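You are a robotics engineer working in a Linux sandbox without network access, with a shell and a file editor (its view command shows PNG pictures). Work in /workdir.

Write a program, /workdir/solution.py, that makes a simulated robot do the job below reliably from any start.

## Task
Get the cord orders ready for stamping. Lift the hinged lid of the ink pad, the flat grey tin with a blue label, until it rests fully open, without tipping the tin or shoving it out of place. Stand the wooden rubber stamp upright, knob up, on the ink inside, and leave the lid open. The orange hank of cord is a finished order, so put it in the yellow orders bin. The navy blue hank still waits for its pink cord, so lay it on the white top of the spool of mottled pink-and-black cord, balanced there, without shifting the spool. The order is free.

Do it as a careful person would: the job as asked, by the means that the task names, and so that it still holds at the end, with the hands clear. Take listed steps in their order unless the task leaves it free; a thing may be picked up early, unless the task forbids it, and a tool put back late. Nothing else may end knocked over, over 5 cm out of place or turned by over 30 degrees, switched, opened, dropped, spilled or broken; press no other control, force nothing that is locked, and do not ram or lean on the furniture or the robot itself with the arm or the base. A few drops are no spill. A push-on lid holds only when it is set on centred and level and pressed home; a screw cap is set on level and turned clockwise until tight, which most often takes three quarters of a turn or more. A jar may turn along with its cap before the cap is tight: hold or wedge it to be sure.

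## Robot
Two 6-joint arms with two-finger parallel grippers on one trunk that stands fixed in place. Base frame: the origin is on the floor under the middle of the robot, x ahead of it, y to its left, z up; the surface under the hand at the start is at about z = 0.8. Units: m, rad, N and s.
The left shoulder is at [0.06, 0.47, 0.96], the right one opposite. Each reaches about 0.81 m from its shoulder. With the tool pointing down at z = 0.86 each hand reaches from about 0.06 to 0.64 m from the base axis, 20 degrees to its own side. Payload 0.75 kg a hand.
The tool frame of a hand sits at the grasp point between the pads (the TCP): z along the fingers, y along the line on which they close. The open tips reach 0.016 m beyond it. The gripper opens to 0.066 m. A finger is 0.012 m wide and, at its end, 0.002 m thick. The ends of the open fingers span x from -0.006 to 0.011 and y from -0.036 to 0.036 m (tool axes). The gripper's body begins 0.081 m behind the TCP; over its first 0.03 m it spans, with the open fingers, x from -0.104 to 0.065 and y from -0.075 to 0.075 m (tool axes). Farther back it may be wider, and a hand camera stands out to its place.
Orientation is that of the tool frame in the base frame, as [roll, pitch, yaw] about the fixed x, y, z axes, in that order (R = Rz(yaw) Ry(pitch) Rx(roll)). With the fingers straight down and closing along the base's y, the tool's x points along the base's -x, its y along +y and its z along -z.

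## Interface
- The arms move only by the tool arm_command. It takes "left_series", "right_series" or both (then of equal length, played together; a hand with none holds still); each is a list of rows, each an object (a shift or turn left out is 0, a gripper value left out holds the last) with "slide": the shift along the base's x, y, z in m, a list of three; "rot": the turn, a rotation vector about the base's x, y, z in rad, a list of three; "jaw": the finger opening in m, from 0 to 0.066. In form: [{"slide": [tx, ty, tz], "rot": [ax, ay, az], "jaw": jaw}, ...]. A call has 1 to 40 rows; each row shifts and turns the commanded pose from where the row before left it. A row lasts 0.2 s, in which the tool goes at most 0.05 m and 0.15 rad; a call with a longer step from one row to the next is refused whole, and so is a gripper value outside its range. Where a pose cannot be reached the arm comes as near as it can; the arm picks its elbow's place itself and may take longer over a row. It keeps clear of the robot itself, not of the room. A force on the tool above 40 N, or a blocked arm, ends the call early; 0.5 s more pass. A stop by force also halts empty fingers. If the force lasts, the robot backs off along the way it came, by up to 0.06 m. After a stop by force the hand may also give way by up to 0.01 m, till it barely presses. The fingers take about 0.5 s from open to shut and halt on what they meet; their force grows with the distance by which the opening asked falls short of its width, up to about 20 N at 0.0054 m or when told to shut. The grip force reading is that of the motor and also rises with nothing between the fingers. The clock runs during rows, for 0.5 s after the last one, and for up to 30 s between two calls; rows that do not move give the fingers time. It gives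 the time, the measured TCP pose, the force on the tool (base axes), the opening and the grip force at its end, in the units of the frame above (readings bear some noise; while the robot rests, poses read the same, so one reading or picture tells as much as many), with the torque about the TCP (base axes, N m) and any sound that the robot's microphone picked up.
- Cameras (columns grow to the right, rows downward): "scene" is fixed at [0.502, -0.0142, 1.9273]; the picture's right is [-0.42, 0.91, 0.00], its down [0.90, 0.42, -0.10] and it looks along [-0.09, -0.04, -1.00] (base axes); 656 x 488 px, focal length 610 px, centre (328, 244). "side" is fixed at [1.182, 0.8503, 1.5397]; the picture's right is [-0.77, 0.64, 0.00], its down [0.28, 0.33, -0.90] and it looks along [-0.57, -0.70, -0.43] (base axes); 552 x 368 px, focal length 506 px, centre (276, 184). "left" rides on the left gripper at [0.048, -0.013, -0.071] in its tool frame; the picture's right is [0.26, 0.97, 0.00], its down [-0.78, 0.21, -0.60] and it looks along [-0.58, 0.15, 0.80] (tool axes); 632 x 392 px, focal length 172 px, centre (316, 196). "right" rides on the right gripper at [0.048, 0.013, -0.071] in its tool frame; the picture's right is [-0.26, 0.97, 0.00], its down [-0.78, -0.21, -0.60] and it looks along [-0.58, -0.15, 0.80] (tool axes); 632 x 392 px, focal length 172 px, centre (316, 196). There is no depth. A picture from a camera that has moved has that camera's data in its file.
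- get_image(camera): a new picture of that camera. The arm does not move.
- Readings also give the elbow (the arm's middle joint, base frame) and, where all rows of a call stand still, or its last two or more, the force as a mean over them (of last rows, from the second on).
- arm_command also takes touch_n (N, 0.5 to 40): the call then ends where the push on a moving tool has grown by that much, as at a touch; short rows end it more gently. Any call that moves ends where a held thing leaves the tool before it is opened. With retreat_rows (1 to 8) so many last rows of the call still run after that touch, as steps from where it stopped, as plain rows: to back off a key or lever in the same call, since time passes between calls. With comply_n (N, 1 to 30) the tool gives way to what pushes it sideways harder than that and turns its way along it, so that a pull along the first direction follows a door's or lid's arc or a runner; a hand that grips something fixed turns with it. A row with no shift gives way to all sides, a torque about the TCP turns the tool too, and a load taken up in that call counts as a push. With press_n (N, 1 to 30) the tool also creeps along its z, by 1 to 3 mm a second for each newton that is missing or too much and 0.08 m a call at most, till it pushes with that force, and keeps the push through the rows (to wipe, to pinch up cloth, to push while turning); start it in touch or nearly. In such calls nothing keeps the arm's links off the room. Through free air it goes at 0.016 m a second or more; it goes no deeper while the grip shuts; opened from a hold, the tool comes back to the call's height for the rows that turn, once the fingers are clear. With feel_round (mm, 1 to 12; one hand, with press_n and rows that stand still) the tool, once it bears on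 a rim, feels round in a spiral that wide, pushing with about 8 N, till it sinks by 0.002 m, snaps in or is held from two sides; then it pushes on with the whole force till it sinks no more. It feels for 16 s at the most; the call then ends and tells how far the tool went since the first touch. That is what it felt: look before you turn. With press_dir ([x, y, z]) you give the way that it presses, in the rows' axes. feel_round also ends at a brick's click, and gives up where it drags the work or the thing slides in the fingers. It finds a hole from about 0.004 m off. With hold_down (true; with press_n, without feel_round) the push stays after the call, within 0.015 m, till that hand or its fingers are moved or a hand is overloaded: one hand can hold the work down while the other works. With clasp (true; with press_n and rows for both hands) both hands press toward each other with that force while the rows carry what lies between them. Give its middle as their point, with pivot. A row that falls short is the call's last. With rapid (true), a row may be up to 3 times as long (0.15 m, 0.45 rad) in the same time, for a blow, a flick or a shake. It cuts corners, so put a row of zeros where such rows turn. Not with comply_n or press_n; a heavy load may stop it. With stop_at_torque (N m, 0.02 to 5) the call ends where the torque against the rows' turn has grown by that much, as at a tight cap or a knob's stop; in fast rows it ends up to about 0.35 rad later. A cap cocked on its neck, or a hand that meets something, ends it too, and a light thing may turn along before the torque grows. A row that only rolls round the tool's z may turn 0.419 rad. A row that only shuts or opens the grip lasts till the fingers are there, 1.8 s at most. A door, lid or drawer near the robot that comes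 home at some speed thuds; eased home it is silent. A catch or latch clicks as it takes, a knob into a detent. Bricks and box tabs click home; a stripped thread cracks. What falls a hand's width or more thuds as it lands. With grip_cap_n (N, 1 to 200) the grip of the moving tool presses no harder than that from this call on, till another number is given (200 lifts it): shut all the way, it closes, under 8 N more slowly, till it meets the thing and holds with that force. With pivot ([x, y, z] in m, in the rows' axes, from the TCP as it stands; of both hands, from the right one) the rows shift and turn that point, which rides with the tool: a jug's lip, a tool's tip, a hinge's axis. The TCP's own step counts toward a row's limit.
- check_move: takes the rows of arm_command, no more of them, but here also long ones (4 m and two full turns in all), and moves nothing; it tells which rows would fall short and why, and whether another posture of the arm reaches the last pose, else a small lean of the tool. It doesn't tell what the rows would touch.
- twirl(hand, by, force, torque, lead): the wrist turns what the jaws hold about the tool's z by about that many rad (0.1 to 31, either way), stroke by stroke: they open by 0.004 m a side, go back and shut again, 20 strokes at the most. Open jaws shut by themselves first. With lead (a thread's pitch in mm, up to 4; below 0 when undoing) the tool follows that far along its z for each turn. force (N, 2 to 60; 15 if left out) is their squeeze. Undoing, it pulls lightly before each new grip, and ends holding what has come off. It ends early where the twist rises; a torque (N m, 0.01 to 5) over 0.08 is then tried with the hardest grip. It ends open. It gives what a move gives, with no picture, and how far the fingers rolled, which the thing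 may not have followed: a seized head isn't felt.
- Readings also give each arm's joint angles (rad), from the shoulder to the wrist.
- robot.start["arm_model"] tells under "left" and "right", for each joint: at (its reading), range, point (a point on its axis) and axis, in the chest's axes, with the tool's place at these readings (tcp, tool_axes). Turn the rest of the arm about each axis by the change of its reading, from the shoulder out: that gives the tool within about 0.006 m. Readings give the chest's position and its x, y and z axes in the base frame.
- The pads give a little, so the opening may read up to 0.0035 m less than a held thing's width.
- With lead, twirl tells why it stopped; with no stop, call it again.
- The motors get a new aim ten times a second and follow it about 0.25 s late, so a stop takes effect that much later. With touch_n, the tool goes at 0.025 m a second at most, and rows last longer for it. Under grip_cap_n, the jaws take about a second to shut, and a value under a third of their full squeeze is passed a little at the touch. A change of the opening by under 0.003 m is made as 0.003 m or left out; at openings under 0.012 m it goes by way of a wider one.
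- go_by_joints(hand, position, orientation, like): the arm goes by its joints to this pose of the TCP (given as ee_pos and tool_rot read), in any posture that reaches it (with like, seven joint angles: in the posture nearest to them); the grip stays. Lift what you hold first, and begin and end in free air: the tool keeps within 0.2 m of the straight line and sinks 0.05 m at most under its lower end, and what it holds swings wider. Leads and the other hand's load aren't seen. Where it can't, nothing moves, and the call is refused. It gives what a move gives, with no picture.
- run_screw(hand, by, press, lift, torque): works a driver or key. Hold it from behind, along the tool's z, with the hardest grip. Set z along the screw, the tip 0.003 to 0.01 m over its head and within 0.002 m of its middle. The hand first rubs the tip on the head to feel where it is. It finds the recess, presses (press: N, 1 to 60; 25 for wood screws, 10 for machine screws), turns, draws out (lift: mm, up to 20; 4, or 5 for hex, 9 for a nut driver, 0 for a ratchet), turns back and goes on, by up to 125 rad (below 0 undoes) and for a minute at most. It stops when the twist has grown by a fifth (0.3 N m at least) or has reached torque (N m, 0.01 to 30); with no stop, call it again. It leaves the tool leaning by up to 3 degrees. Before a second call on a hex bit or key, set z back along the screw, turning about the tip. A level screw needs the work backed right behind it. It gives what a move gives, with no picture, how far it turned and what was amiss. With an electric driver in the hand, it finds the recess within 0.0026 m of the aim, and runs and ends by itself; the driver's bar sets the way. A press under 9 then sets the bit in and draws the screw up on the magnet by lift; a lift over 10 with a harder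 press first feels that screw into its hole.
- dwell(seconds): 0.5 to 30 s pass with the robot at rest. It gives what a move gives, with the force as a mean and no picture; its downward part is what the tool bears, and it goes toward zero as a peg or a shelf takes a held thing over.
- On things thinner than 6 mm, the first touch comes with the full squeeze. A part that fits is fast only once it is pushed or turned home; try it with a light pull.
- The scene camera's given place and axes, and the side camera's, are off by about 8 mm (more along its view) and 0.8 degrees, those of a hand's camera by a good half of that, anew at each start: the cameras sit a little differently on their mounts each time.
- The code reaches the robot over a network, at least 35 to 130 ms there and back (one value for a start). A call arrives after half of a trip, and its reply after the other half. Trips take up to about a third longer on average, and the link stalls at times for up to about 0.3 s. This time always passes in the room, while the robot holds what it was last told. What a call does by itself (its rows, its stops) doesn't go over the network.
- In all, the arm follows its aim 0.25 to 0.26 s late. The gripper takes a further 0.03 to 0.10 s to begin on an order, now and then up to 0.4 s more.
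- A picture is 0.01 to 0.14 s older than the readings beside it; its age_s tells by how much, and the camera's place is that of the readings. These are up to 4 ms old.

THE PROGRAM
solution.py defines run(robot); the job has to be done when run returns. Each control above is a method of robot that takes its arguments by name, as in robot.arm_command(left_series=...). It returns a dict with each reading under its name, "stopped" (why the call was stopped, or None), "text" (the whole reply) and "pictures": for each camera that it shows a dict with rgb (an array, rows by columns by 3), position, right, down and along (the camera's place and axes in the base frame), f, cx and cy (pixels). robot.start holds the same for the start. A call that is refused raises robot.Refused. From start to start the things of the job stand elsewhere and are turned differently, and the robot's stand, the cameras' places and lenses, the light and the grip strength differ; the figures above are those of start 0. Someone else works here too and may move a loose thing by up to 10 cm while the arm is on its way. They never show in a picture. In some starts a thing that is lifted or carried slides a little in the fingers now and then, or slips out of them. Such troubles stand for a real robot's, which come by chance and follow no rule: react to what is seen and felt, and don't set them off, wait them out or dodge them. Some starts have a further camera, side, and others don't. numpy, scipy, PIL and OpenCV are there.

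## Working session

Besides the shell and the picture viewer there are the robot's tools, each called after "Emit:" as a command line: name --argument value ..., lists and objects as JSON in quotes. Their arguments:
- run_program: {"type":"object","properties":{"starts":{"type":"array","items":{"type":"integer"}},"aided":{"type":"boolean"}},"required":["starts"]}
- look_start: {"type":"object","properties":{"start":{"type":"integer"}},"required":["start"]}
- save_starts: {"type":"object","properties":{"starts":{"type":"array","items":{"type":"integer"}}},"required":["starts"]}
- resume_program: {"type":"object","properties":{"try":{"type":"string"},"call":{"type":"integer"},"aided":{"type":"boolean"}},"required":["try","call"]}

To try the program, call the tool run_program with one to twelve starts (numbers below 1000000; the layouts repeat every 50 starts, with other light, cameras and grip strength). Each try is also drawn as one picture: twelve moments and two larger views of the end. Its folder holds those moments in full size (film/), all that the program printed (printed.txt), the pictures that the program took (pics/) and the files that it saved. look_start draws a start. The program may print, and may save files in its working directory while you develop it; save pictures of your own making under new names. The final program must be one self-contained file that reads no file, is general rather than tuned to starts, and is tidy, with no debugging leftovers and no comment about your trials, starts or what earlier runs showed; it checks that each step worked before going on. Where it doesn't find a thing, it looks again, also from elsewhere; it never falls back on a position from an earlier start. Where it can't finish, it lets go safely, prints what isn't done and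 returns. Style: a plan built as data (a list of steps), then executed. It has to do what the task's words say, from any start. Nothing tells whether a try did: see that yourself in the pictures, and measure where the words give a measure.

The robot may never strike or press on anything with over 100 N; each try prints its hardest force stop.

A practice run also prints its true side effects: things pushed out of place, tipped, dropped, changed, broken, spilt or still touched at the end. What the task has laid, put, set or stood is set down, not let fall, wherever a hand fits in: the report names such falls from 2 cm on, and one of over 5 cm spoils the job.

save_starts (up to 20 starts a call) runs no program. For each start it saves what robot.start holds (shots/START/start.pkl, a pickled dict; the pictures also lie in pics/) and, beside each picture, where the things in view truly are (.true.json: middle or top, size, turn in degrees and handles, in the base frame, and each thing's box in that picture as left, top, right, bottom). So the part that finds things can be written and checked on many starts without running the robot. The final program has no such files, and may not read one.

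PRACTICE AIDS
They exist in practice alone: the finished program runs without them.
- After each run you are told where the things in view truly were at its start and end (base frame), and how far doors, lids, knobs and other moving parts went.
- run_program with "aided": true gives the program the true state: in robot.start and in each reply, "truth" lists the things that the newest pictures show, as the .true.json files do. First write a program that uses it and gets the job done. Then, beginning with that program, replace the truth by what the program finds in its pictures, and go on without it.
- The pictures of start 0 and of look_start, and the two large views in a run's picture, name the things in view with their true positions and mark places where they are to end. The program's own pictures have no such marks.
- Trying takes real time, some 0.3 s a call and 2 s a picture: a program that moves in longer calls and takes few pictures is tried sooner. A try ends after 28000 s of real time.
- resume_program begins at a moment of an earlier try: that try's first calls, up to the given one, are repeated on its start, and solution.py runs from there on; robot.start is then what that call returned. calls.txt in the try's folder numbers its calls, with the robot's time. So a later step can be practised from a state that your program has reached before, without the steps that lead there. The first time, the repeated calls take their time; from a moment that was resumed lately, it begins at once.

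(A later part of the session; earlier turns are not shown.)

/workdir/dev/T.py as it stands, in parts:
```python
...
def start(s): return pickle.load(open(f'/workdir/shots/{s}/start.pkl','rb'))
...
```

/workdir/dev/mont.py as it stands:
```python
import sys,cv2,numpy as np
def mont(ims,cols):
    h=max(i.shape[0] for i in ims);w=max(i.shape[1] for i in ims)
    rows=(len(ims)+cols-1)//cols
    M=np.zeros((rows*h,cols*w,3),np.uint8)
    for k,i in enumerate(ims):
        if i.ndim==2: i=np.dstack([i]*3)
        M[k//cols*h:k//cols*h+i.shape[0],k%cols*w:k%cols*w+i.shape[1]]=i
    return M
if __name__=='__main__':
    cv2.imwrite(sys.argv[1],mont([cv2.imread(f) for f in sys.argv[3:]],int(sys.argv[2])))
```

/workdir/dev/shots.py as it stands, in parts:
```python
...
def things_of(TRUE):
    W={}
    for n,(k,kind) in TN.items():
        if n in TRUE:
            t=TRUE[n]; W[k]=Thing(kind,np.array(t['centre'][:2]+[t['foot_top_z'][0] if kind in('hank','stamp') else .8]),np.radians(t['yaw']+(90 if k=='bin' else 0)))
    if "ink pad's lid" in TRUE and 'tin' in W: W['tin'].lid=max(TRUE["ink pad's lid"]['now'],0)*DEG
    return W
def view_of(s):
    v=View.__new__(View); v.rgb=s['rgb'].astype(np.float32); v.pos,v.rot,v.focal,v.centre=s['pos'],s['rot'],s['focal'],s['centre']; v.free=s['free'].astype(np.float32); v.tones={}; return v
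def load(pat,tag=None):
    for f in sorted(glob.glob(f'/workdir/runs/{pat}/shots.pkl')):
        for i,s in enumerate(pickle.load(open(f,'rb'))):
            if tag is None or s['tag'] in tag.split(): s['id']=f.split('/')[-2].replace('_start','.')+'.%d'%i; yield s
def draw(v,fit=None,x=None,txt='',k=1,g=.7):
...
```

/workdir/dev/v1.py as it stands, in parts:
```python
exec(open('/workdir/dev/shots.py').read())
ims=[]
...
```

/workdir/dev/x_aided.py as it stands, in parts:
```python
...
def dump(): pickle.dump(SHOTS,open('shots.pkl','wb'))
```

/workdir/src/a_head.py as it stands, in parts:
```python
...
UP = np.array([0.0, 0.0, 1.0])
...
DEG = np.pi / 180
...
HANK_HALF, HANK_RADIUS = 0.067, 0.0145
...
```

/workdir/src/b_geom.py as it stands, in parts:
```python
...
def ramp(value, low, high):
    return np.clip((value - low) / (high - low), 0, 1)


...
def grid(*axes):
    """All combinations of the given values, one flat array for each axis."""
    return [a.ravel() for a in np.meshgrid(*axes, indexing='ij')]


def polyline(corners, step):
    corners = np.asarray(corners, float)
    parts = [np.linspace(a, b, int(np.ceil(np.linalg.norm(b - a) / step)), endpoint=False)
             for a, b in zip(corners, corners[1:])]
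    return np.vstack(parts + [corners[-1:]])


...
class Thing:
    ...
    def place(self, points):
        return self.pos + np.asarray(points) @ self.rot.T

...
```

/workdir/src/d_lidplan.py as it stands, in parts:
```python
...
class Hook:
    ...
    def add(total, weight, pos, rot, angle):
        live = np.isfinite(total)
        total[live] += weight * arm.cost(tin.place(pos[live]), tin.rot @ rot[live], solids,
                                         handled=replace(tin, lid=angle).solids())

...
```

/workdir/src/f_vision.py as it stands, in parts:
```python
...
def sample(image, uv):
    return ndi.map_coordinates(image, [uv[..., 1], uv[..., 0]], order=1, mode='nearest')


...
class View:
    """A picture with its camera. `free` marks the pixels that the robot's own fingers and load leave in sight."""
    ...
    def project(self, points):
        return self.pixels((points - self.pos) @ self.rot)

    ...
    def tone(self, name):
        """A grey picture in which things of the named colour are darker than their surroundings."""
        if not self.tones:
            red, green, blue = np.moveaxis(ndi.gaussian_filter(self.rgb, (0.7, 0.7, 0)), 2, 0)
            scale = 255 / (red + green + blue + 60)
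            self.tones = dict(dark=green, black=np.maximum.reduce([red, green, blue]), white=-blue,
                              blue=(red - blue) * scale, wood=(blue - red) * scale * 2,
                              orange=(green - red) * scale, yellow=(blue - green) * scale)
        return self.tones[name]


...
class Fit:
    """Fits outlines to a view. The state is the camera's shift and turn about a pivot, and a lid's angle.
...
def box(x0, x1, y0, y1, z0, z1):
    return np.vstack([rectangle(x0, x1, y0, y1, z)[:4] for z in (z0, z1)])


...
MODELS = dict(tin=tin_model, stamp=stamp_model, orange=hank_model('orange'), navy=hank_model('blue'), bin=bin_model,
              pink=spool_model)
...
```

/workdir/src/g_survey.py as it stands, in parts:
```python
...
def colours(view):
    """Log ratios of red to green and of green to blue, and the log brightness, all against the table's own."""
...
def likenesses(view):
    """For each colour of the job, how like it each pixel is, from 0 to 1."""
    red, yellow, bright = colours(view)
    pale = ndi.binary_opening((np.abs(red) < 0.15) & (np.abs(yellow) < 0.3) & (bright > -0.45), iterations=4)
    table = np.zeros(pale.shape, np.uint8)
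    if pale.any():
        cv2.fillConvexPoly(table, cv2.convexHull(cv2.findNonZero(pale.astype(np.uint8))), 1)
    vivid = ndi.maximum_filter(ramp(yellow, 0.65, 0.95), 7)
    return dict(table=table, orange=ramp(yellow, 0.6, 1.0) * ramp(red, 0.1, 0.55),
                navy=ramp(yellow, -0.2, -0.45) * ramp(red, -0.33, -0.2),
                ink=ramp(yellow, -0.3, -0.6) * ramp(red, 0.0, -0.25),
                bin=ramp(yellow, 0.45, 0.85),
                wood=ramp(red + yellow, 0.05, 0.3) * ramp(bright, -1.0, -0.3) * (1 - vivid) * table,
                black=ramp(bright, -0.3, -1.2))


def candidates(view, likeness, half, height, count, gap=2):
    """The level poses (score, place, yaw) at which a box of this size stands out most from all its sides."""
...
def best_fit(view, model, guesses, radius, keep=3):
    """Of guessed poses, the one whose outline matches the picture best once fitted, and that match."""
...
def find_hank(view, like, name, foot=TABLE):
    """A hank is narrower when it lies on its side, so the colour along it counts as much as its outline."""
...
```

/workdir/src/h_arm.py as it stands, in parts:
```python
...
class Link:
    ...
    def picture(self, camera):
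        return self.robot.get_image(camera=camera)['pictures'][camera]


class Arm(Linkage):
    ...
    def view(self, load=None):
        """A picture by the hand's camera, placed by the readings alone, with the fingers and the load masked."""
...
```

View /tmp/a.png

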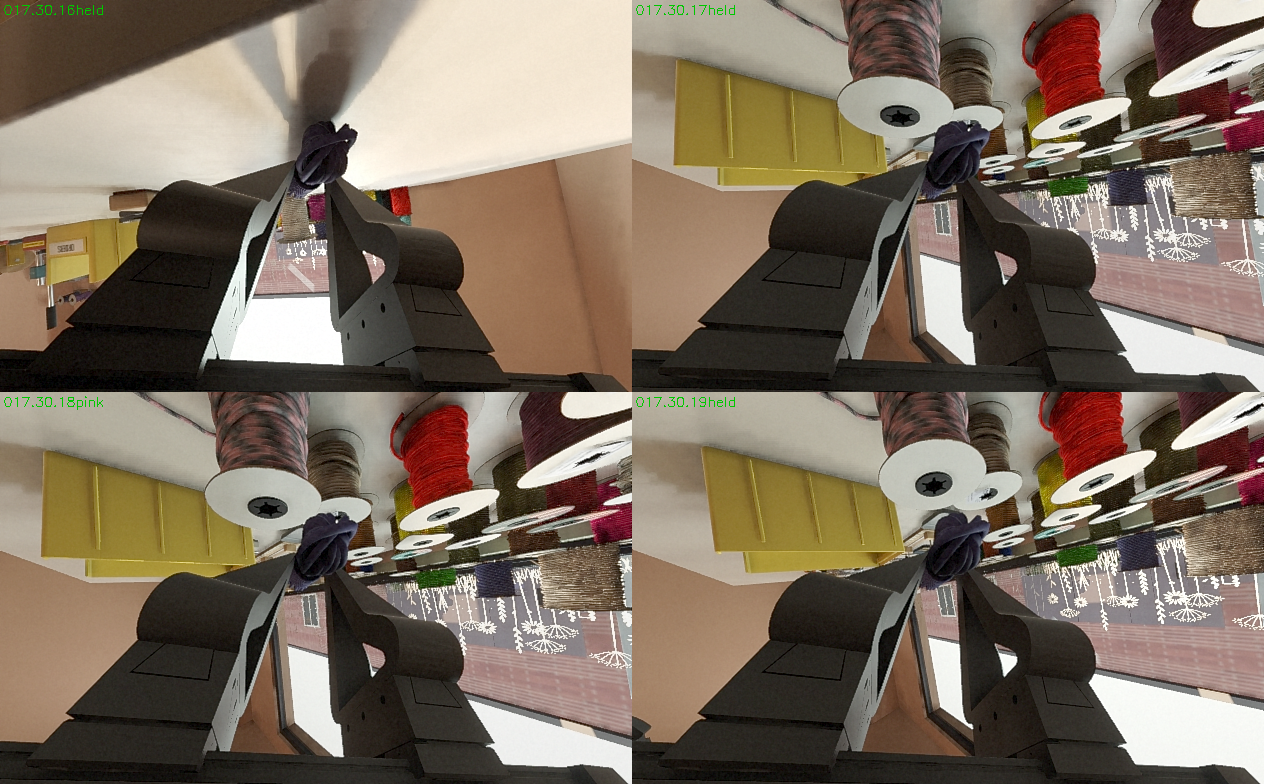

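```bash
cd /workdir; cat > dev/mkset.py <<'E'
# builds /workdir/set/N.pkl: scene pictures with truth, one per distinct arrangement
exec(open('/workdir/dev/shots.py').read())
import os,json; os.makedirs('/workdir/set',exist_ok=True); seen=set()
def put(s):
    pickle.dump({k:s[k] for k in('id','rgb','pos','rot','focal','centre','free','true')},open('/workdir/set/%s.pkl'%s['id'],'wb'))
for st in list(range(35))+list(range(50,85)):
    v=View(T.start(st)['pictures']['scene']); tr={}
    for f in sorted(glob.glob(f'/workdir/shots/{st}/pics/*.true.json')):
        for t in json.load(open(f))['things']: tr[t['name']]=t
    put(dict(id='s.%d'%st,rgb=v.rgb.astype(np.uint8),pos=v.pos,rot=v.rot,focal=v.focal,centre=v.centre,free=v.free>0,true=tr))
for s in load('*','scene'):
    if s['pos'][2]<1.5 or not s['true']: continue
    W=things_of(s['true']); key=(s['id'].split('.')[1],tuple((k,*np.round(t.pos*50).tolist(),round(t.lid*5)) for k,t in sorted(W.items())))
    if key not in seen: seen.add(key); put(s)
print(len(os.listdir('/workdir/set')))
E
python3 dev/mkset.py
cat > dev/t_col.py <<'E'
exec(open('/workdir/dev/shots.py').read())
rows=[]
for f in sorted(glob.glob('/workdir/set/*.pkl')):
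    s=pickle.load(open(f,'rb')); v=view_of(s); W=things_of(s['true'])
    if 'orange' not in W or 'bin' not in W: continue
    C=colours(v); offs=grid(np.arange(-.024,.025,.003),np.arange(-.024,.025,.003))
    sp=W['orange'].place(polyline([[-.05,0,.02],[.05,0,.02]],.004))
    uv=v.project(sp+np.c_[offs[0],offs[1],0*offs[0]][:,None]); sc=(sample(C[0],uv)*ramp(sample(C[1],uv),.5,.9)).mean(1); k=sc.argmax()
    h=[np.median(sample(c,uv[k])) for c in C]; rgb=[np.median(sample(v.rgb[...,c],uv[k])) for c in range(3)]
    x,y=grid(np.linspace(-.09,.09,30),np.linspace(-.05,.05,20)); ub=v.project(W['bin'].place(np.c_[x,y,0*x+.11])); r=sample(C[0],ub)[sample(C[1],ub)>.6]
    inb=np.linalg.norm(W['orange'].pos-W['bin'].pos)<.08
    rows.append((h[0],s['id'],inb,np.round(h,2),np.round(rgb),np.percentile(r,[10,50,80]).round(2) if len(r) else None))
rows.sort(key=lambda r:r[0]); done=set()
for r in rows[:70]:
    if (r[1].split('.')[1],r[2]) not in done: done.add((r[1].split('.')[1],r[2])); print(*r[1:])
print(np.percentile([r[0] for r in rows],[10,50,90]))
print(np.percentile([r[5] for r in rows if r[5] is not None and not r[2]],[0,10,50,90,100],axis=0))
E
python3 dev/t_col.py
```

```text
269
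s.22 False [ 0.36  1.25 -0.05] [235. 156.  21.] [0.06 0.14 0.25]
s.64 False [ 0.38  1.55 -0.01] [235. 146.  14.] [0.19 0.28 0.34]
s.27 False [0.48 1.46 0.15] [178. 106.  11.] [0.08 0.13 0.26]
s.59 False [0.5  1.5  0.12] [174.  97.  11.] [0.12 0.19 0.33]
s.57 False [0.51 1.17 0.05] [181. 100.  10.] [0.12 0.21 0.37]
012.12.0 False [0.51 1.48 0.12] [180. 103.   8.] [0.08 0.17 0.25]
s.61 False [0.52 1.61 0.06] [206. 113.  13.] [0.14 0.25 0.31]
s.31 False [0.53 1.2  0.13] [230. 130.  25.] [0.07 0.1  0.19]
s.4 False [ 0.53  1.14 -0.01] [124.  61.  15.] [0.07 0.1  0.2 ]
017.23.10 True [ 0.55  1.31 -0.04] [163.  79.   5.] [0.08 0.19 0.42]
s.79 False [0.55 1.52 0.04] [182. 108.   4.] [0.09 0.11 0.17]
s.77 False [0.55 1.63 0.13] [171.  88.   5.] [0.14 0.25 0.48]
s.66 False [ 0.55  1.33 -0.01] [199. 103.   8.] [0.08 0.11 0.17]
s.23 False [0.56 1.35 0.07] [198. 107.  15.] [0.07 0.13 0.28]
012.12.8 True [ 0.56  1.58 -0.01] [157.  85.   6.] [0.09 0.25 0.33]
s.63 False [ 0.56  1.18 -0.08] [143.  67.   9.] [0.09 0.13 0.23]
s.50 False [ 0.56  1.1  -0.04] [165.  76.   8.] [0.09 0.12 0.2 ]
s.58 False [0.56 1.38 0.09] [172.  78.   3.] [0.08 0.15 0.31]
s.52 False [0.57 1.51 0.03] [160.  87.   7.] [0.09 0.12 0.18]
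008.27.17 True [ 0.57  1.6  -0.01] [147.  82.   5.] [0.1  0.19 0.31]
s.55 False [0.58 1.54 0.06] [156.  78.   2.] [0.15 0.19 0.31]
s.11 False [0.58 1.39 0.05] [146.  67.   5.] [0.21 0.27 0.33]
s.62 False [0.58 1.46 0.07] [166.  82.   5.] [0.1  0.2  0.38]
017.21.2 False [0.58 1.29 0.06] [175.  95.  11.] [0.14 0.18 0.27]
s.9 False [0.58 1.66 0.02] [130.  59.   1.] [0.19 0.27 0.35]
014.18.2 False [0.59 1.47 0.04] [159.  78.   5.] [0.09 0.14 0.22]
s.65 False [0.59 1.52 0.06] [137.  68.   7.] [0.09 0.14 0.26]
s.29 False [ 0.59  1.47 -0.04] [129.  65.   4.] [0.09 0.12 0.18]
s.70 False [0.59 1.2  0.03] [177.  93.   7.] [0.18 0.29 0.46]
s.73 False [0.6  1.64 0.14] [179.  92.   5.] [0.05 0.14 0.24]
s.84 False [ 0.6   1.32 -0.03] [145.  67.  12.] [0.11 0.19 0.4 ]
s.0 False [0.6  1.36 0.03] [159.  84.   7.] [0.2  0.26 0.39]
s.78 False [0.6  1.14 0.05] [133.  63.   6.] [0.09 0.15 0.36]
s.74 False [ 0.6   1.11 -0.1 ] [166.  79.   6.] [0.11 0.23 0.4 ]
017.25.3 False [0.6  1.33 0.  ] [114.  47.   6.] [0.08 0.15 0.33]
s.71 False [0.61 1.23 0.08] [178.  88.  10.] [0.13 0.28 0.41]
s.6 False [0.61 1.12 0.14] [155.  75.   7.] [0.1  0.23 0.36]
008.26.7 False [ 0.61  1.2  -0.05] [166.  74.  10.] [0.09 0.12 0.25]
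[0.556 0.662 0.802]
[[0.04  0.06  0.11 ]
 [0.07  0.108 0.18 ]
 [0.11  0.18  0.27 ]
 [0.212 0.29  0.42 ]
 [0.31  0.42  0.51 ]]
```

```bash
cd /workdir; cat > dev/v1.py <<'E'
exec(open('/workdir/dev/shots.py').read())
ims=[]
for s in list(load('017_start22'))[3:9]:
    v=view_of(s); L=likenesses(v); print(s['id'],s['pos'],find_hank(v,L,'orange')); ims.append(cv2.resize(draw(v,txt=s['id']),None,fx=.66,fy=.66))
cv2.imwrite('/tmp/a.png',mont(ims,3))
E
python3 dev/v1.py
```

```text
017.22.3 [ 0.373 -0.273  1.074] (np.float64(0.4164528325200081), Thing(kind='hank', pos=array([ 0.636, -0.259,  0.8  ]), yaw=np.float64(0.034207256205812775), lid=0.0))
017.22.4 [0.474 0.144 1.056] (0, None)
017.22.5 [ 0.426 -0.269  1.068] (np.float64(0.40497972816228867), Thing(kind='hank', pos=array([ 0.703, -0.262,  0.8  ]), yaw=np.float64(-0.018047195205469668), lid=0.0))
017.22.6 [0.402 0.333 1.064] (0, None)
017.22.7 [ 0.297 -0.211  1.07 ] (np.float64(0.3758144974708557), Thing(kind='hank', pos=array([ 0.705, -0.278,  0.8  ]), yaw=np.float64(3.039927713458767), lid=0.0))
017.22.8 [0.291 0.293 1.065] (np.float64(0.510767936706543), Thing(kind='hank', pos=array([ 0.301, -0.07 ,  0.8  ]), yaw=np.float64(2.4853259239621317), lid=0.0))
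```

View /tmp/a.png

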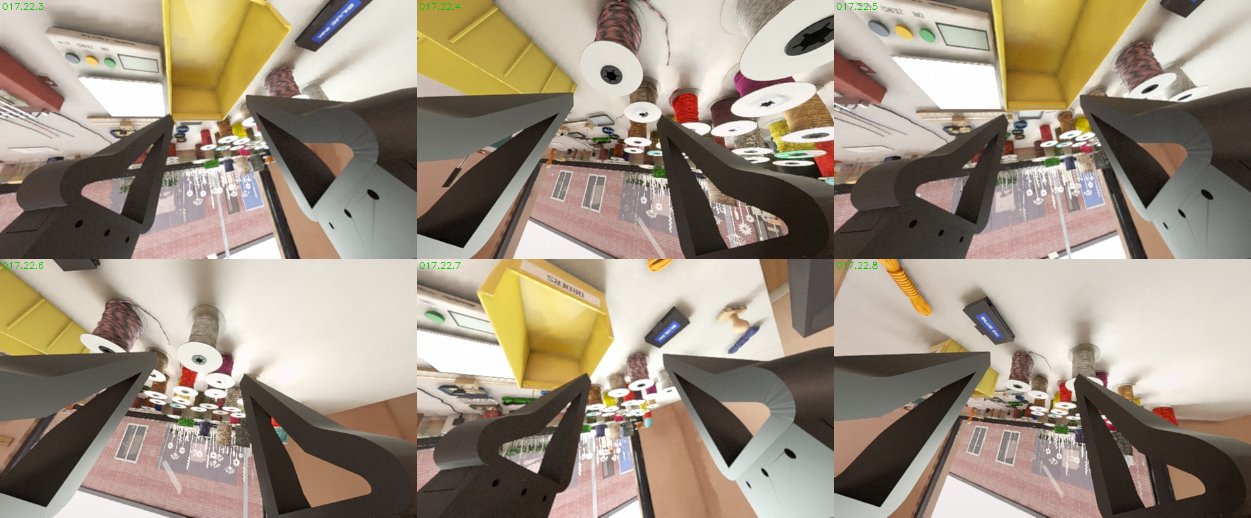

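```bash
cd /workdir; cat dev/ed.py; cat > dev/t_hank.py <<'E'
exec(open('/workdir/dev/shots.py').read())
from multiprocessing import Pool
cv2.setNumThreads(1)
def one(f):
    s=pickle.load(open(f,'rb')); v=view_of(s); like=likenesses(v); W=things_of(s['true']); out=[]
    for name in sys.argv[1].split():
        if name not in W: continue
        foot=.918 if W[name].pos[2]>.9 else .8; here={0:[],1:[]}
        for _,place,yaw in candidates(v,like[name],(0.062,0.01),foot+HANK_RADIUS,3):
            m,t=best_fit(v,MODELS[name],[Thing('hank',np.r_[place[:2],foot],yaw)],0.008)
            if t is None or 'tin' in W and name=='navy' and np.linalg.norm(t.pos-W['tin'].pos)<.07: continue
            core=sample(like[name],v.project(t.place(polyline([[-.055,0,.02],[.055,0,.02]],.004)))).mean()
            inbin='bin' in W and np.linalg.norm(W[name].pos-W['bin'].pos)<.08
            here[int(np.linalg.norm(t.pos[:2]-W[name].pos[:2])<.05)].append((round(float(m+core)/2,2),round(float(m),2),round(float(core),2),s['id']+'B'*int(inbin)))
        out.append((name,1,max(here[1],default=(0,0,0,s['id']))))
        if here[0]: out.append((name,0,max(here[0])))
    return out
if __name__=='__main__':
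    R={}
    for o in Pool(2).map(one,sorted(glob.glob('/workdir/set/*.pkl'))):
        for n,k,e in o: R.setdefault((n,k),[]).append(e)
    for k,r in R.items():
        r.sort(key=lambda e:e[0]*(1 if k[1] else -1)); seen=set(); o=[]
        for e in r:
            if e[3].split('.')[1] not in seen: seen.add(e[3].split('.')[1]); o.append(e)
        print(k,len(r),o[:10])
E
export OMP_NUM_THREADS=1 OPENBLAS_NUM_THREADS=1; time python3 dev/t_hank.py "orange navy"
```

```text
def sub(f,a,b):
    f=f if '/' in f else 'src/'+[n for n in __import__('os').listdir('/workdir/src') if n.startswith(f+'_')][0]
    s=open('/workdir/'+f).read(); assert s.count(a)==1,(f,s.count(a),a); open('/workdir/'+f,'w').write(s.replace(a,b))
('orange', 1) 269 [(0.38, 0.47, 0.28, 's.22'), (0.43, 0.38, 0.48, 's.4'), (0.44, 0.5, 0.38, 's.64'), (0.46, 0.36, 0.56, 's.30'), (0.63, 0.28, 0.97, '012.5.24B'), (0.63, 0.45, 0.81, '017.23.20B'), (0.64, 0.42, 0.86, '008.6.21B'), (0.66, 0.62, 0.69, 's.84'), (0.67, 0.72, 0.62, 's.50'), (0.68, 0.68, 0.69, 's.31')]
('orange', 0) 222 [(0.61, 0.48, 0.74, '012.13.0'), (0.58, 0.48, 0.67, '007.1.11'), (0.58, 0.5, 0.67, '012.11.0'), (0.57, 0.42, 0.72, '008.8.13B'), (0.56, 0.4, 0.71, '012.14.24B'), (0.56, 0.43, 0.69, '013.16.12'), (0.56, 0.37, 0.76, '017.28.23B'), (0.55, 0.19, 0.9, '008.0.13B'), (0.55, 0.44, 0.65, '011.26.2'), (0.55, 0.45, 0.65, '011.33.10')]
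('navy', 1) 269 [(0.41, 0.37, 0.45, 's.31'), (0.75, 0.56, 0.95, 's.10'), (0.77, 0.65, 0.89, 's.12'), (0.78, 0.57, 1.0, 's.9'), (0.79, 0.59, 1.0, '011.4.18'), (0.79, 0.59, 0.99, '017.22.51'), (0.79, 0.59, 1.0, '017.30.26'), (0.79, 0.62, 0.96, 's.3'), (0.8, 0.61, 1.0, '008.8.0'), (0.8, 0.59, 1.0, '012.7.14')]
('navy', 0) 200 [(0.64, 0.58, 0.69, 's.72'), (0.6, 0.43, 0.76, '008.27.12'), (0.6, 0.48, 0.72, 's.73'), (0.59, 0.45, 0.72, '017.25.3'), (0.59, 0.47, 0.71, 's.23'), (0.58, 0.46, 0.7, '012.13.8'), (0.58, 0.42, 0.74, '017.29.0'), (0.58, 0.46, 0.7, 's.56'), (0.58, 0.45, 0.71, 's.57'), (0.58, 0.44, 0.71, 's.63')]
real	0m46.106s
user	1m29.390s
sys	0m1.098s
```

```bash
cd /workdir; cat > dev/v_hank.py <<'E'
exec(open('/workdir/dev/shots.py').read())
ims=[]
for arg in sys.argv[1:]:
    name,k,id_=arg.split(':'); name=dict(o='orange',n='navy')[name]; k=int(k)
    s=pickle.load(open('/workdir/set/%s.pkl'%id_.rstrip('B'),'rb')); v=view_of(s); like=likenesses(v); W=things_of(s['true'])
    foot=.918 if W[name].pos[2]>.9 else .8; here={0:[],1:[(0,W[name])]}
    for _,place,yaw in candidates(v,like[name],(0.062,0.01),foot+HANK_RADIUS,3):
        m,t=best_fit(v,MODELS[name],[Thing('hank',np.r_[place[:2],foot],yaw)],0.008)
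        if t is None or 'tin' in W and name=='navy' and np.linalg.norm(t.pos-W['tin'].pos)<.07: continue
        core=sample(like[name],v.project(t.place(polyline([[-.055,0,.02],[.055,0,.02]],.004)))).mean()
        here[int(np.linalg.norm(t.pos[:2]-W[name].pos[:2])<.05)].append((m+core,t))
    t=max(here[k],key=lambda e:e[0])[1]
    im=draw(v,Fit(v,MODELS[name],t,t.pos,5),np.zeros(7),k=2,g=.8); u=(v.project(t.pos)*2).astype(int)
    im=np.pad(im,((110,110),(110,110),(0,0)))[u[1]:u[1]+220,u[0]:u[0]+220].copy(); cv2.putText(im,arg,(3,14),0,.45,(0,0,255)); ims.append(im)
cv2.imwrite('/tmp/a.png',mont(ims,6))
E
python3 dev/v_hank.py o:1:s.4 o:1:s.64 o:1:s.30 o:1:012.5.24 o:1:017.23.20 o:1:008.6.21 o:0:012.13.0 o:0:007.1.11 o:0:012.11.0 o:0:008.8.13 o:0:012.14.24 o:0:013.16.12 n:1:s.31 n:0:s.72 n:0:008.27.12 n:0:s.73 n:0:017.25.3 n:0:012.13.8
```

```text
(no output)
```

View /tmp/a.png

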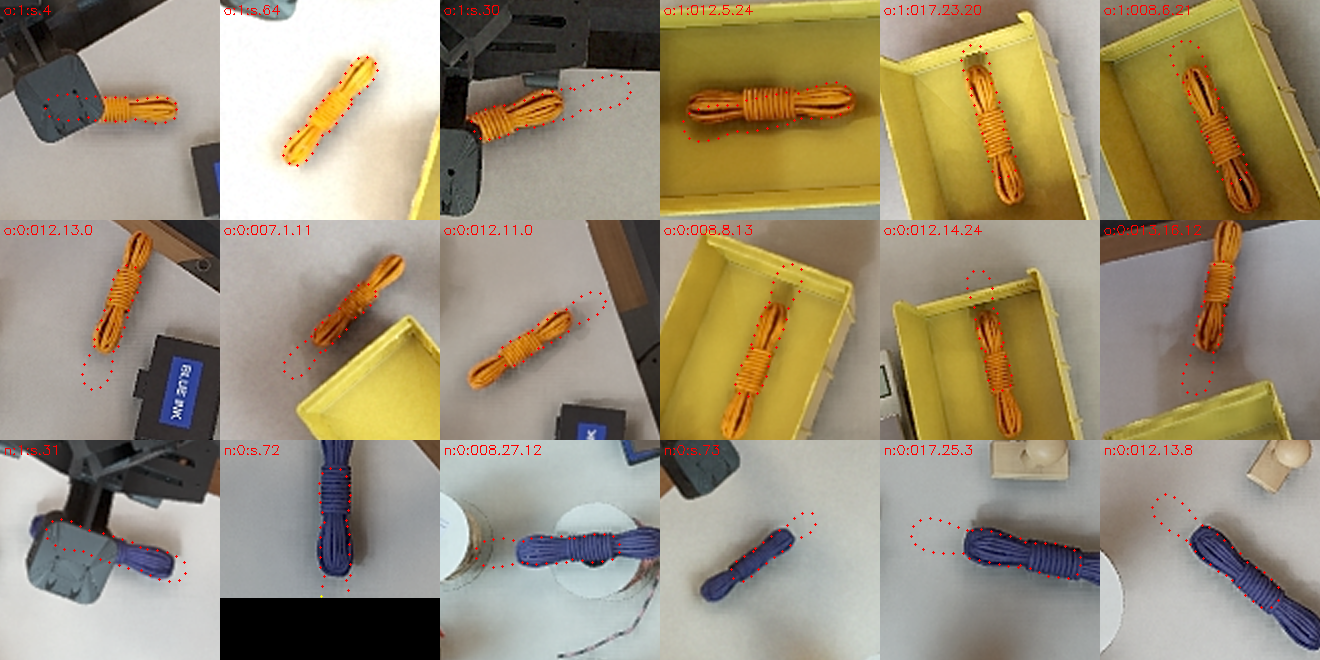

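```bash
cd /workdir; export OMP_NUM_THREADS=1 OPENBLAS_NUM_THREADS=1; python3 - <<'E'
import sys; sys.path.insert(0,'dev'); from ed import sub
sub('g',"""    return dict(table=table, orange=ramp(yellow, 0.6, 1.0) * ramp(red, 0.1, 0.55),""",
"""    overexposed = ramp(view.rgb[..., 0], 170, 250)
    return dict(table=table, orange=ramp(yellow, 0.6, 1.0) * ramp(red * (1 + overexposed), 0.2, 0.58),""")
sub('f',"orange=(green - red) * scale,","orange=(green + 0.3 * blue - 1.3 * red) * scale,")
sub('dev/t_hank.py',"            here[int(","            if .05<np.linalg.norm(t.pos[:2]-W[name].pos[:2])<.115: continue\n            here[int(")
E
python3 dev/t_hank.py "orange navy"
```

```text
('orange', 1) 269 [(0.51, 0.48, 0.55, 's.30'), (0.51, 0.48, 0.54, 's.4'), (0.62, 0.72, 0.51, 's.22'), (0.66, 0.33, 0.99, '012.5.34B'), (0.75, 0.55, 0.94, '012.10.14B'), (0.76, 0.75, 0.77, 's.64'), (0.78, 0.71, 0.85, '008.6.17B'), (0.81, 0.64, 0.99, '012.12.18B'), (0.83, 0.72, 0.95, '012.7.17B'), (0.84, 0.69, 0.99, '011.26.13B')]
('navy', 1) 269 [(0.41, 0.37, 0.45, 's.31'), (0.75, 0.56, 0.95, 's.10'), (0.77, 0.65, 0.89, 's.12'), (0.78, 0.57, 1.0, 's.9'), (0.79, 0.59, 1.0, '011.4.18'), (0.79, 0.59, 0.99, '017.22.51'), (0.79, 0.59, 1.0, '017.30.26'), (0.79, 0.62, 0.96, 's.3'), (0.8, 0.61, 1.0, '008.8.0'), (0.8, 0.59, 1.0, '012.7.14')]
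('navy', 0) 12 [(0.49, 0.32, 0.66, '012.7.27'), (0.4, 0.4, 0.41, '012.2.42'), (0.39, 0.36, 0.41, '012.12.24'), (0.36, 0.41, 0.31, '011.6.23'), (0.35, 0.3, 0.41, '008.26.12'), (0.34, 0.46, 0.22, '012.14.24'), (0.33, 0.45, 0.21, '017.23.24'), (0.27, 0.42, 0.12, '008.27.12'), (0.07, 0.15, 0.0, 's.73'), (0.03, 0.02, 0.04, 's.64')]
('orange', 0) 18 [(0.47, 0.25, 0.69, 's.13'), (0.47, 0.29, 0.65, 's.82'), (0.42, 0.31, 0.52, 's.4'), (0.41, 0.35, 0.47, 's.50'), (0.41, 0.35, 0.47, 's.52'), (0.41, 0.12, 0.69, 's.63'), (0.4, 0.14, 0.66, 's.0'), (0.39, 0.16, 0.63, 's.22'), (0.38, 0.21, 0.54, '012.10.18B'), (0.38, 0.16, 0.59, 's.20')]
```

```bash
cd /workdir; export OMP_NUM_THREADS=1 OPENBLAS_NUM_THREADS=1; cat > dev/t_hank.py <<'E'
exec(open('/workdir/dev/shots.py').read())
from multiprocessing import Pool
cv2.setNumThreads(1)
def one(f):
    s=pickle.load(open(f,'rb')); v=view_of(s); like=likenesses(v); W=things_of(s['true']); out=[]
    for name in sys.argv[1].split():
        if name not in W: continue
        foot=.918 if W[name].pos[2]>.9 else .8; L=dict(like); L[name]=L[name].copy()
        if name=='navy' and 'tin' in W: cv2.fillConvexPoly(L[name],cv2.convexHull(v.project(W['tin'].place(box(-.07,.07,-.05,.05,0,.03))).round().astype(np.int32)),0)
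        m,t=find_hank(v,L,name,foot); inbin='bin' in W and np.linalg.norm(W[name].pos-W['bin'].pos)<.08
        out.append((name,1,(round(float(m),2) if t and np.linalg.norm(t.pos[:2]-W[name].pos[:2])<.04 else 0,s['id']+'B'*int(inbin))))
        cv2.fillConvexPoly(L[name],cv2.convexHull(v.project(W[name].place(box(-.085,.085,-.035,.035,0,.03))).round().astype(np.int32)),0)
        m,t=find_hank(v,L,name); out.append((name,0,(round(float(m),2),s['id'],t and t.pos[:2].round(2).tolist())))
    return out
if __name__=='__main__':
    R={}
    for o in Pool(2).map(one,sorted(glob.glob('/workdir/set/*.pkl'))):
        for n,k,e in o: R.setdefault((n,k),[]).append(e)
    for k,r in R.items():
        r.sort(key=lambda e:e[0]*(1 if k[1] else -1)); seen=set(); o=[]
        for e in r:
            if e[1].split('.')[1] not in seen: seen.add(e[1].split('.')[1]); o.append(e)
        print(k,len(r),o[:8])
E
python3 - <<'E'
import sys; sys.path.insert(0,'dev'); from ed import sub
sub('g',"ramp(red * (1 + overexposed), 0.2, 0.58),","ramp(red * (1 + 1.5 * overexposed), 0.22, 0.6),")
sub('g',"ramp(view.rgb[..., 0], 170, 250)","ramp(view.rgb[..., 0], 170, 255) ** 2")
E
python3 dev/t_hank.py "orange navy"
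```

```text
('orange', 1) 269 [(0, 's.4'), (0.5, 's.30'), (0.63, 's.22'), (0.65, '012.5.8B'), (0.75, '008.6.17B'), (0.78, '012.12.14B'), (0.79, 's.84'), (0.8, 's.64')]
('orange', 0) 269 [(0.51, '013.15.0', [0.7, -0.29]), (0.51, 's.77', [0.64, -0.14]), (0.49, 's.72', [0.63, -0.25]), (0.48, '008.0.4', [0.67, -0.3]), (0.46, 's.58', [0.72, -0.13]), (0.45, 's.13', [0.66, -0.27]), (0.44, '017.28.23', [0.62, -0.22]), (0.44, 's.82', [0.69, -0.31])]
('navy', 1) 269 [(0.41, 's.31'), (0.75, 's.10'), (0.77, 's.12'), (0.78, 's.9'), (0.79, '011.4.18'), (0.79, '017.22.51'), (0.79, '017.30.26'), (0.79, 's.3')]
('navy', 0) 269 [(0.37, '012.12.0', [0.33, 0.16]), (0.13, 's.74', [0.72, 0.2]), (0.1, '012.7.0', [0.72, 0.23]), (0.1, 's.57', [0.71, 0.22]), (0.09, '008.27.17', [0.72, 0.29]), (0.07, '008.4.0', [0.72, 0.2]), (0.07, '017.29.0', [0.73, 0.22]), (0.07, 's.73', [0.72, 0.34])]
```

```bash
cd /workdir; export OMP_NUM_THREADS=1 OPENBLAS_NUM_THREADS=1; cat > dev/v1.py <<'E'
exec(open('/workdir/dev/shots.py').read())
ims=[]
for id_ in ('s.22','012.5.8','s.64','013.15.0','s.77','s.72'):
    s=pickle.load(open('/workdir/set/%s.pkl'%id_,'rb')); v=view_of(s); L=likenesses(v); W=things_of(s['true'])
    m,t=find_hank(v,L,'orange'); print(id_,m,t.pos,W['orange'].pos,t.yaw/DEG,W['orange'].yaw/DEG)
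    u=v.project(t.pos if id_ in('s.22','012.5.8','s.64') else W['bin'].pos+.06*UP).astype(int)
    c=lambda im:cv2.resize(np.pad(im,((70,70),(70,70),(0,0)))[u[1]:u[1]+140,u[0]:u[0]+140],(210,210))
    ims.append(np.vstack([c(draw(v,Fit(v,MODELS['orange'],t,t.pos,6),np.zeros(7),g=1)),c(np.dstack([L['orange']*255]*3).astype(np.uint8)),c(np.dstack([np.clip(v.tone('orange')*1.5+220,0,255)]*3).astype(np.uint8))]))
cv2.imwrite('/tmp/a.png',np.hstack(ims))
E
python3 dev/v1.py
```

```text
s.22 0.6295965611934662 [ 0.281 -0.038  0.8  ] [ 0.279 -0.05   0.8  ] 145.06731835040327 -35.0
012.5.8 0.6547297686338425 [ 0.607 -0.213  0.8  ] [ 0.583 -0.216  0.804] 97.83132876241196 90.0
s.64 0.8026332855224609 [ 0.393 -0.171  0.8  ] [ 0.399 -0.187  0.8  ] 64.11721189521728 -116.00000000000001
013.15.0 0.9379028379917145 [ 0.409 -0.176  0.8  ] [ 0.415 -0.187  0.8  ] 137.4128233558858 -42.0
s.77 0.9081659018993378 [ 0.336 -0.095  0.8  ] [ 0.334 -0.109  0.8  ] 8.74691100557833 -171.0
s.72 0.9271138608455658 [ 0.289 -0.053  0.8  ] [ 0.279 -0.05   0.8  ] 144.87630924301416 -35.0
```

View /tmp/a.png

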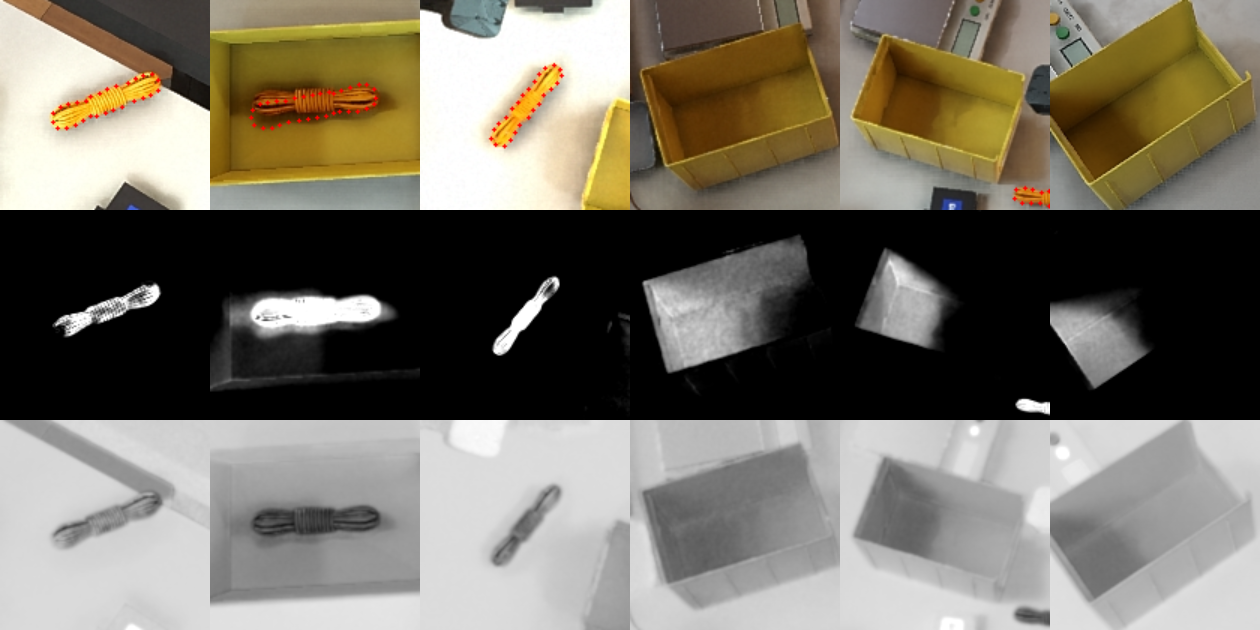

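```bash
cd /workdir; export OMP_NUM_THREADS=1 OPENBLAS_NUM_THREADS=1; cat > dev/v1.py <<'E'
exec(open('/workdir/dev/shots.py').read())
H=[];B=[]
for f in sorted(glob.glob('/workdir/set/*.pkl')):
    s=pickle.load(open(f,'rb')); v=view_of(s); L=likenesses(v); W=things_of(s['true'])
    g=ndi.gaussian_filter(v.rgb[...,1],.6); m=ndi.gaussian_filter(g,1.6); grain=ndi.median_filter(ndi.gaussian_filter(np.abs(g-m)/(m+25),1),5)
    q,t=find_hank(v,L,'orange')
    H.append((np.median(sample(grain,v.project(t.place(polyline([[-.055,0,.02],[.055,0,.02]],.004))))),s['id']))
    if np.linalg.norm(W['orange'].pos-W['bin'].pos)>.1:
        x,y=grid(np.linspace(-.09,.09,30),np.linspace(-.05,.05,20)); B.append((np.median(sample(grain,v.project(W['bin'].place(np.c_[x,y,0*x+.11])))),s['id']))
H.sort();B.sort(); print(H[:20:4],H[130]); print(B[::-1][:20:4],B[80])
E
python3 dev/v1.py
```

```text
[(np.float32(0.0352348), 's.4'), (np.float32(0.041306615), '017.22.64'), (np.float32(0.046723183), 's.52'), (np.float32(0.050786316), 's.12'), (np.float32(0.051940627), '012.2.38')] (np.float32(0.09149332), '014.10.12')
[(np.float32(0.010295482), 's.30'), (np.float32(0.009838437), '017.30.0'), (np.float32(0.009287949), '014.10.12'), (np.float32(0.009078905), 's.56'), (np.float32(0.008618217), '017.28.0')] (np.float32(0.005125393), 's.2')
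```

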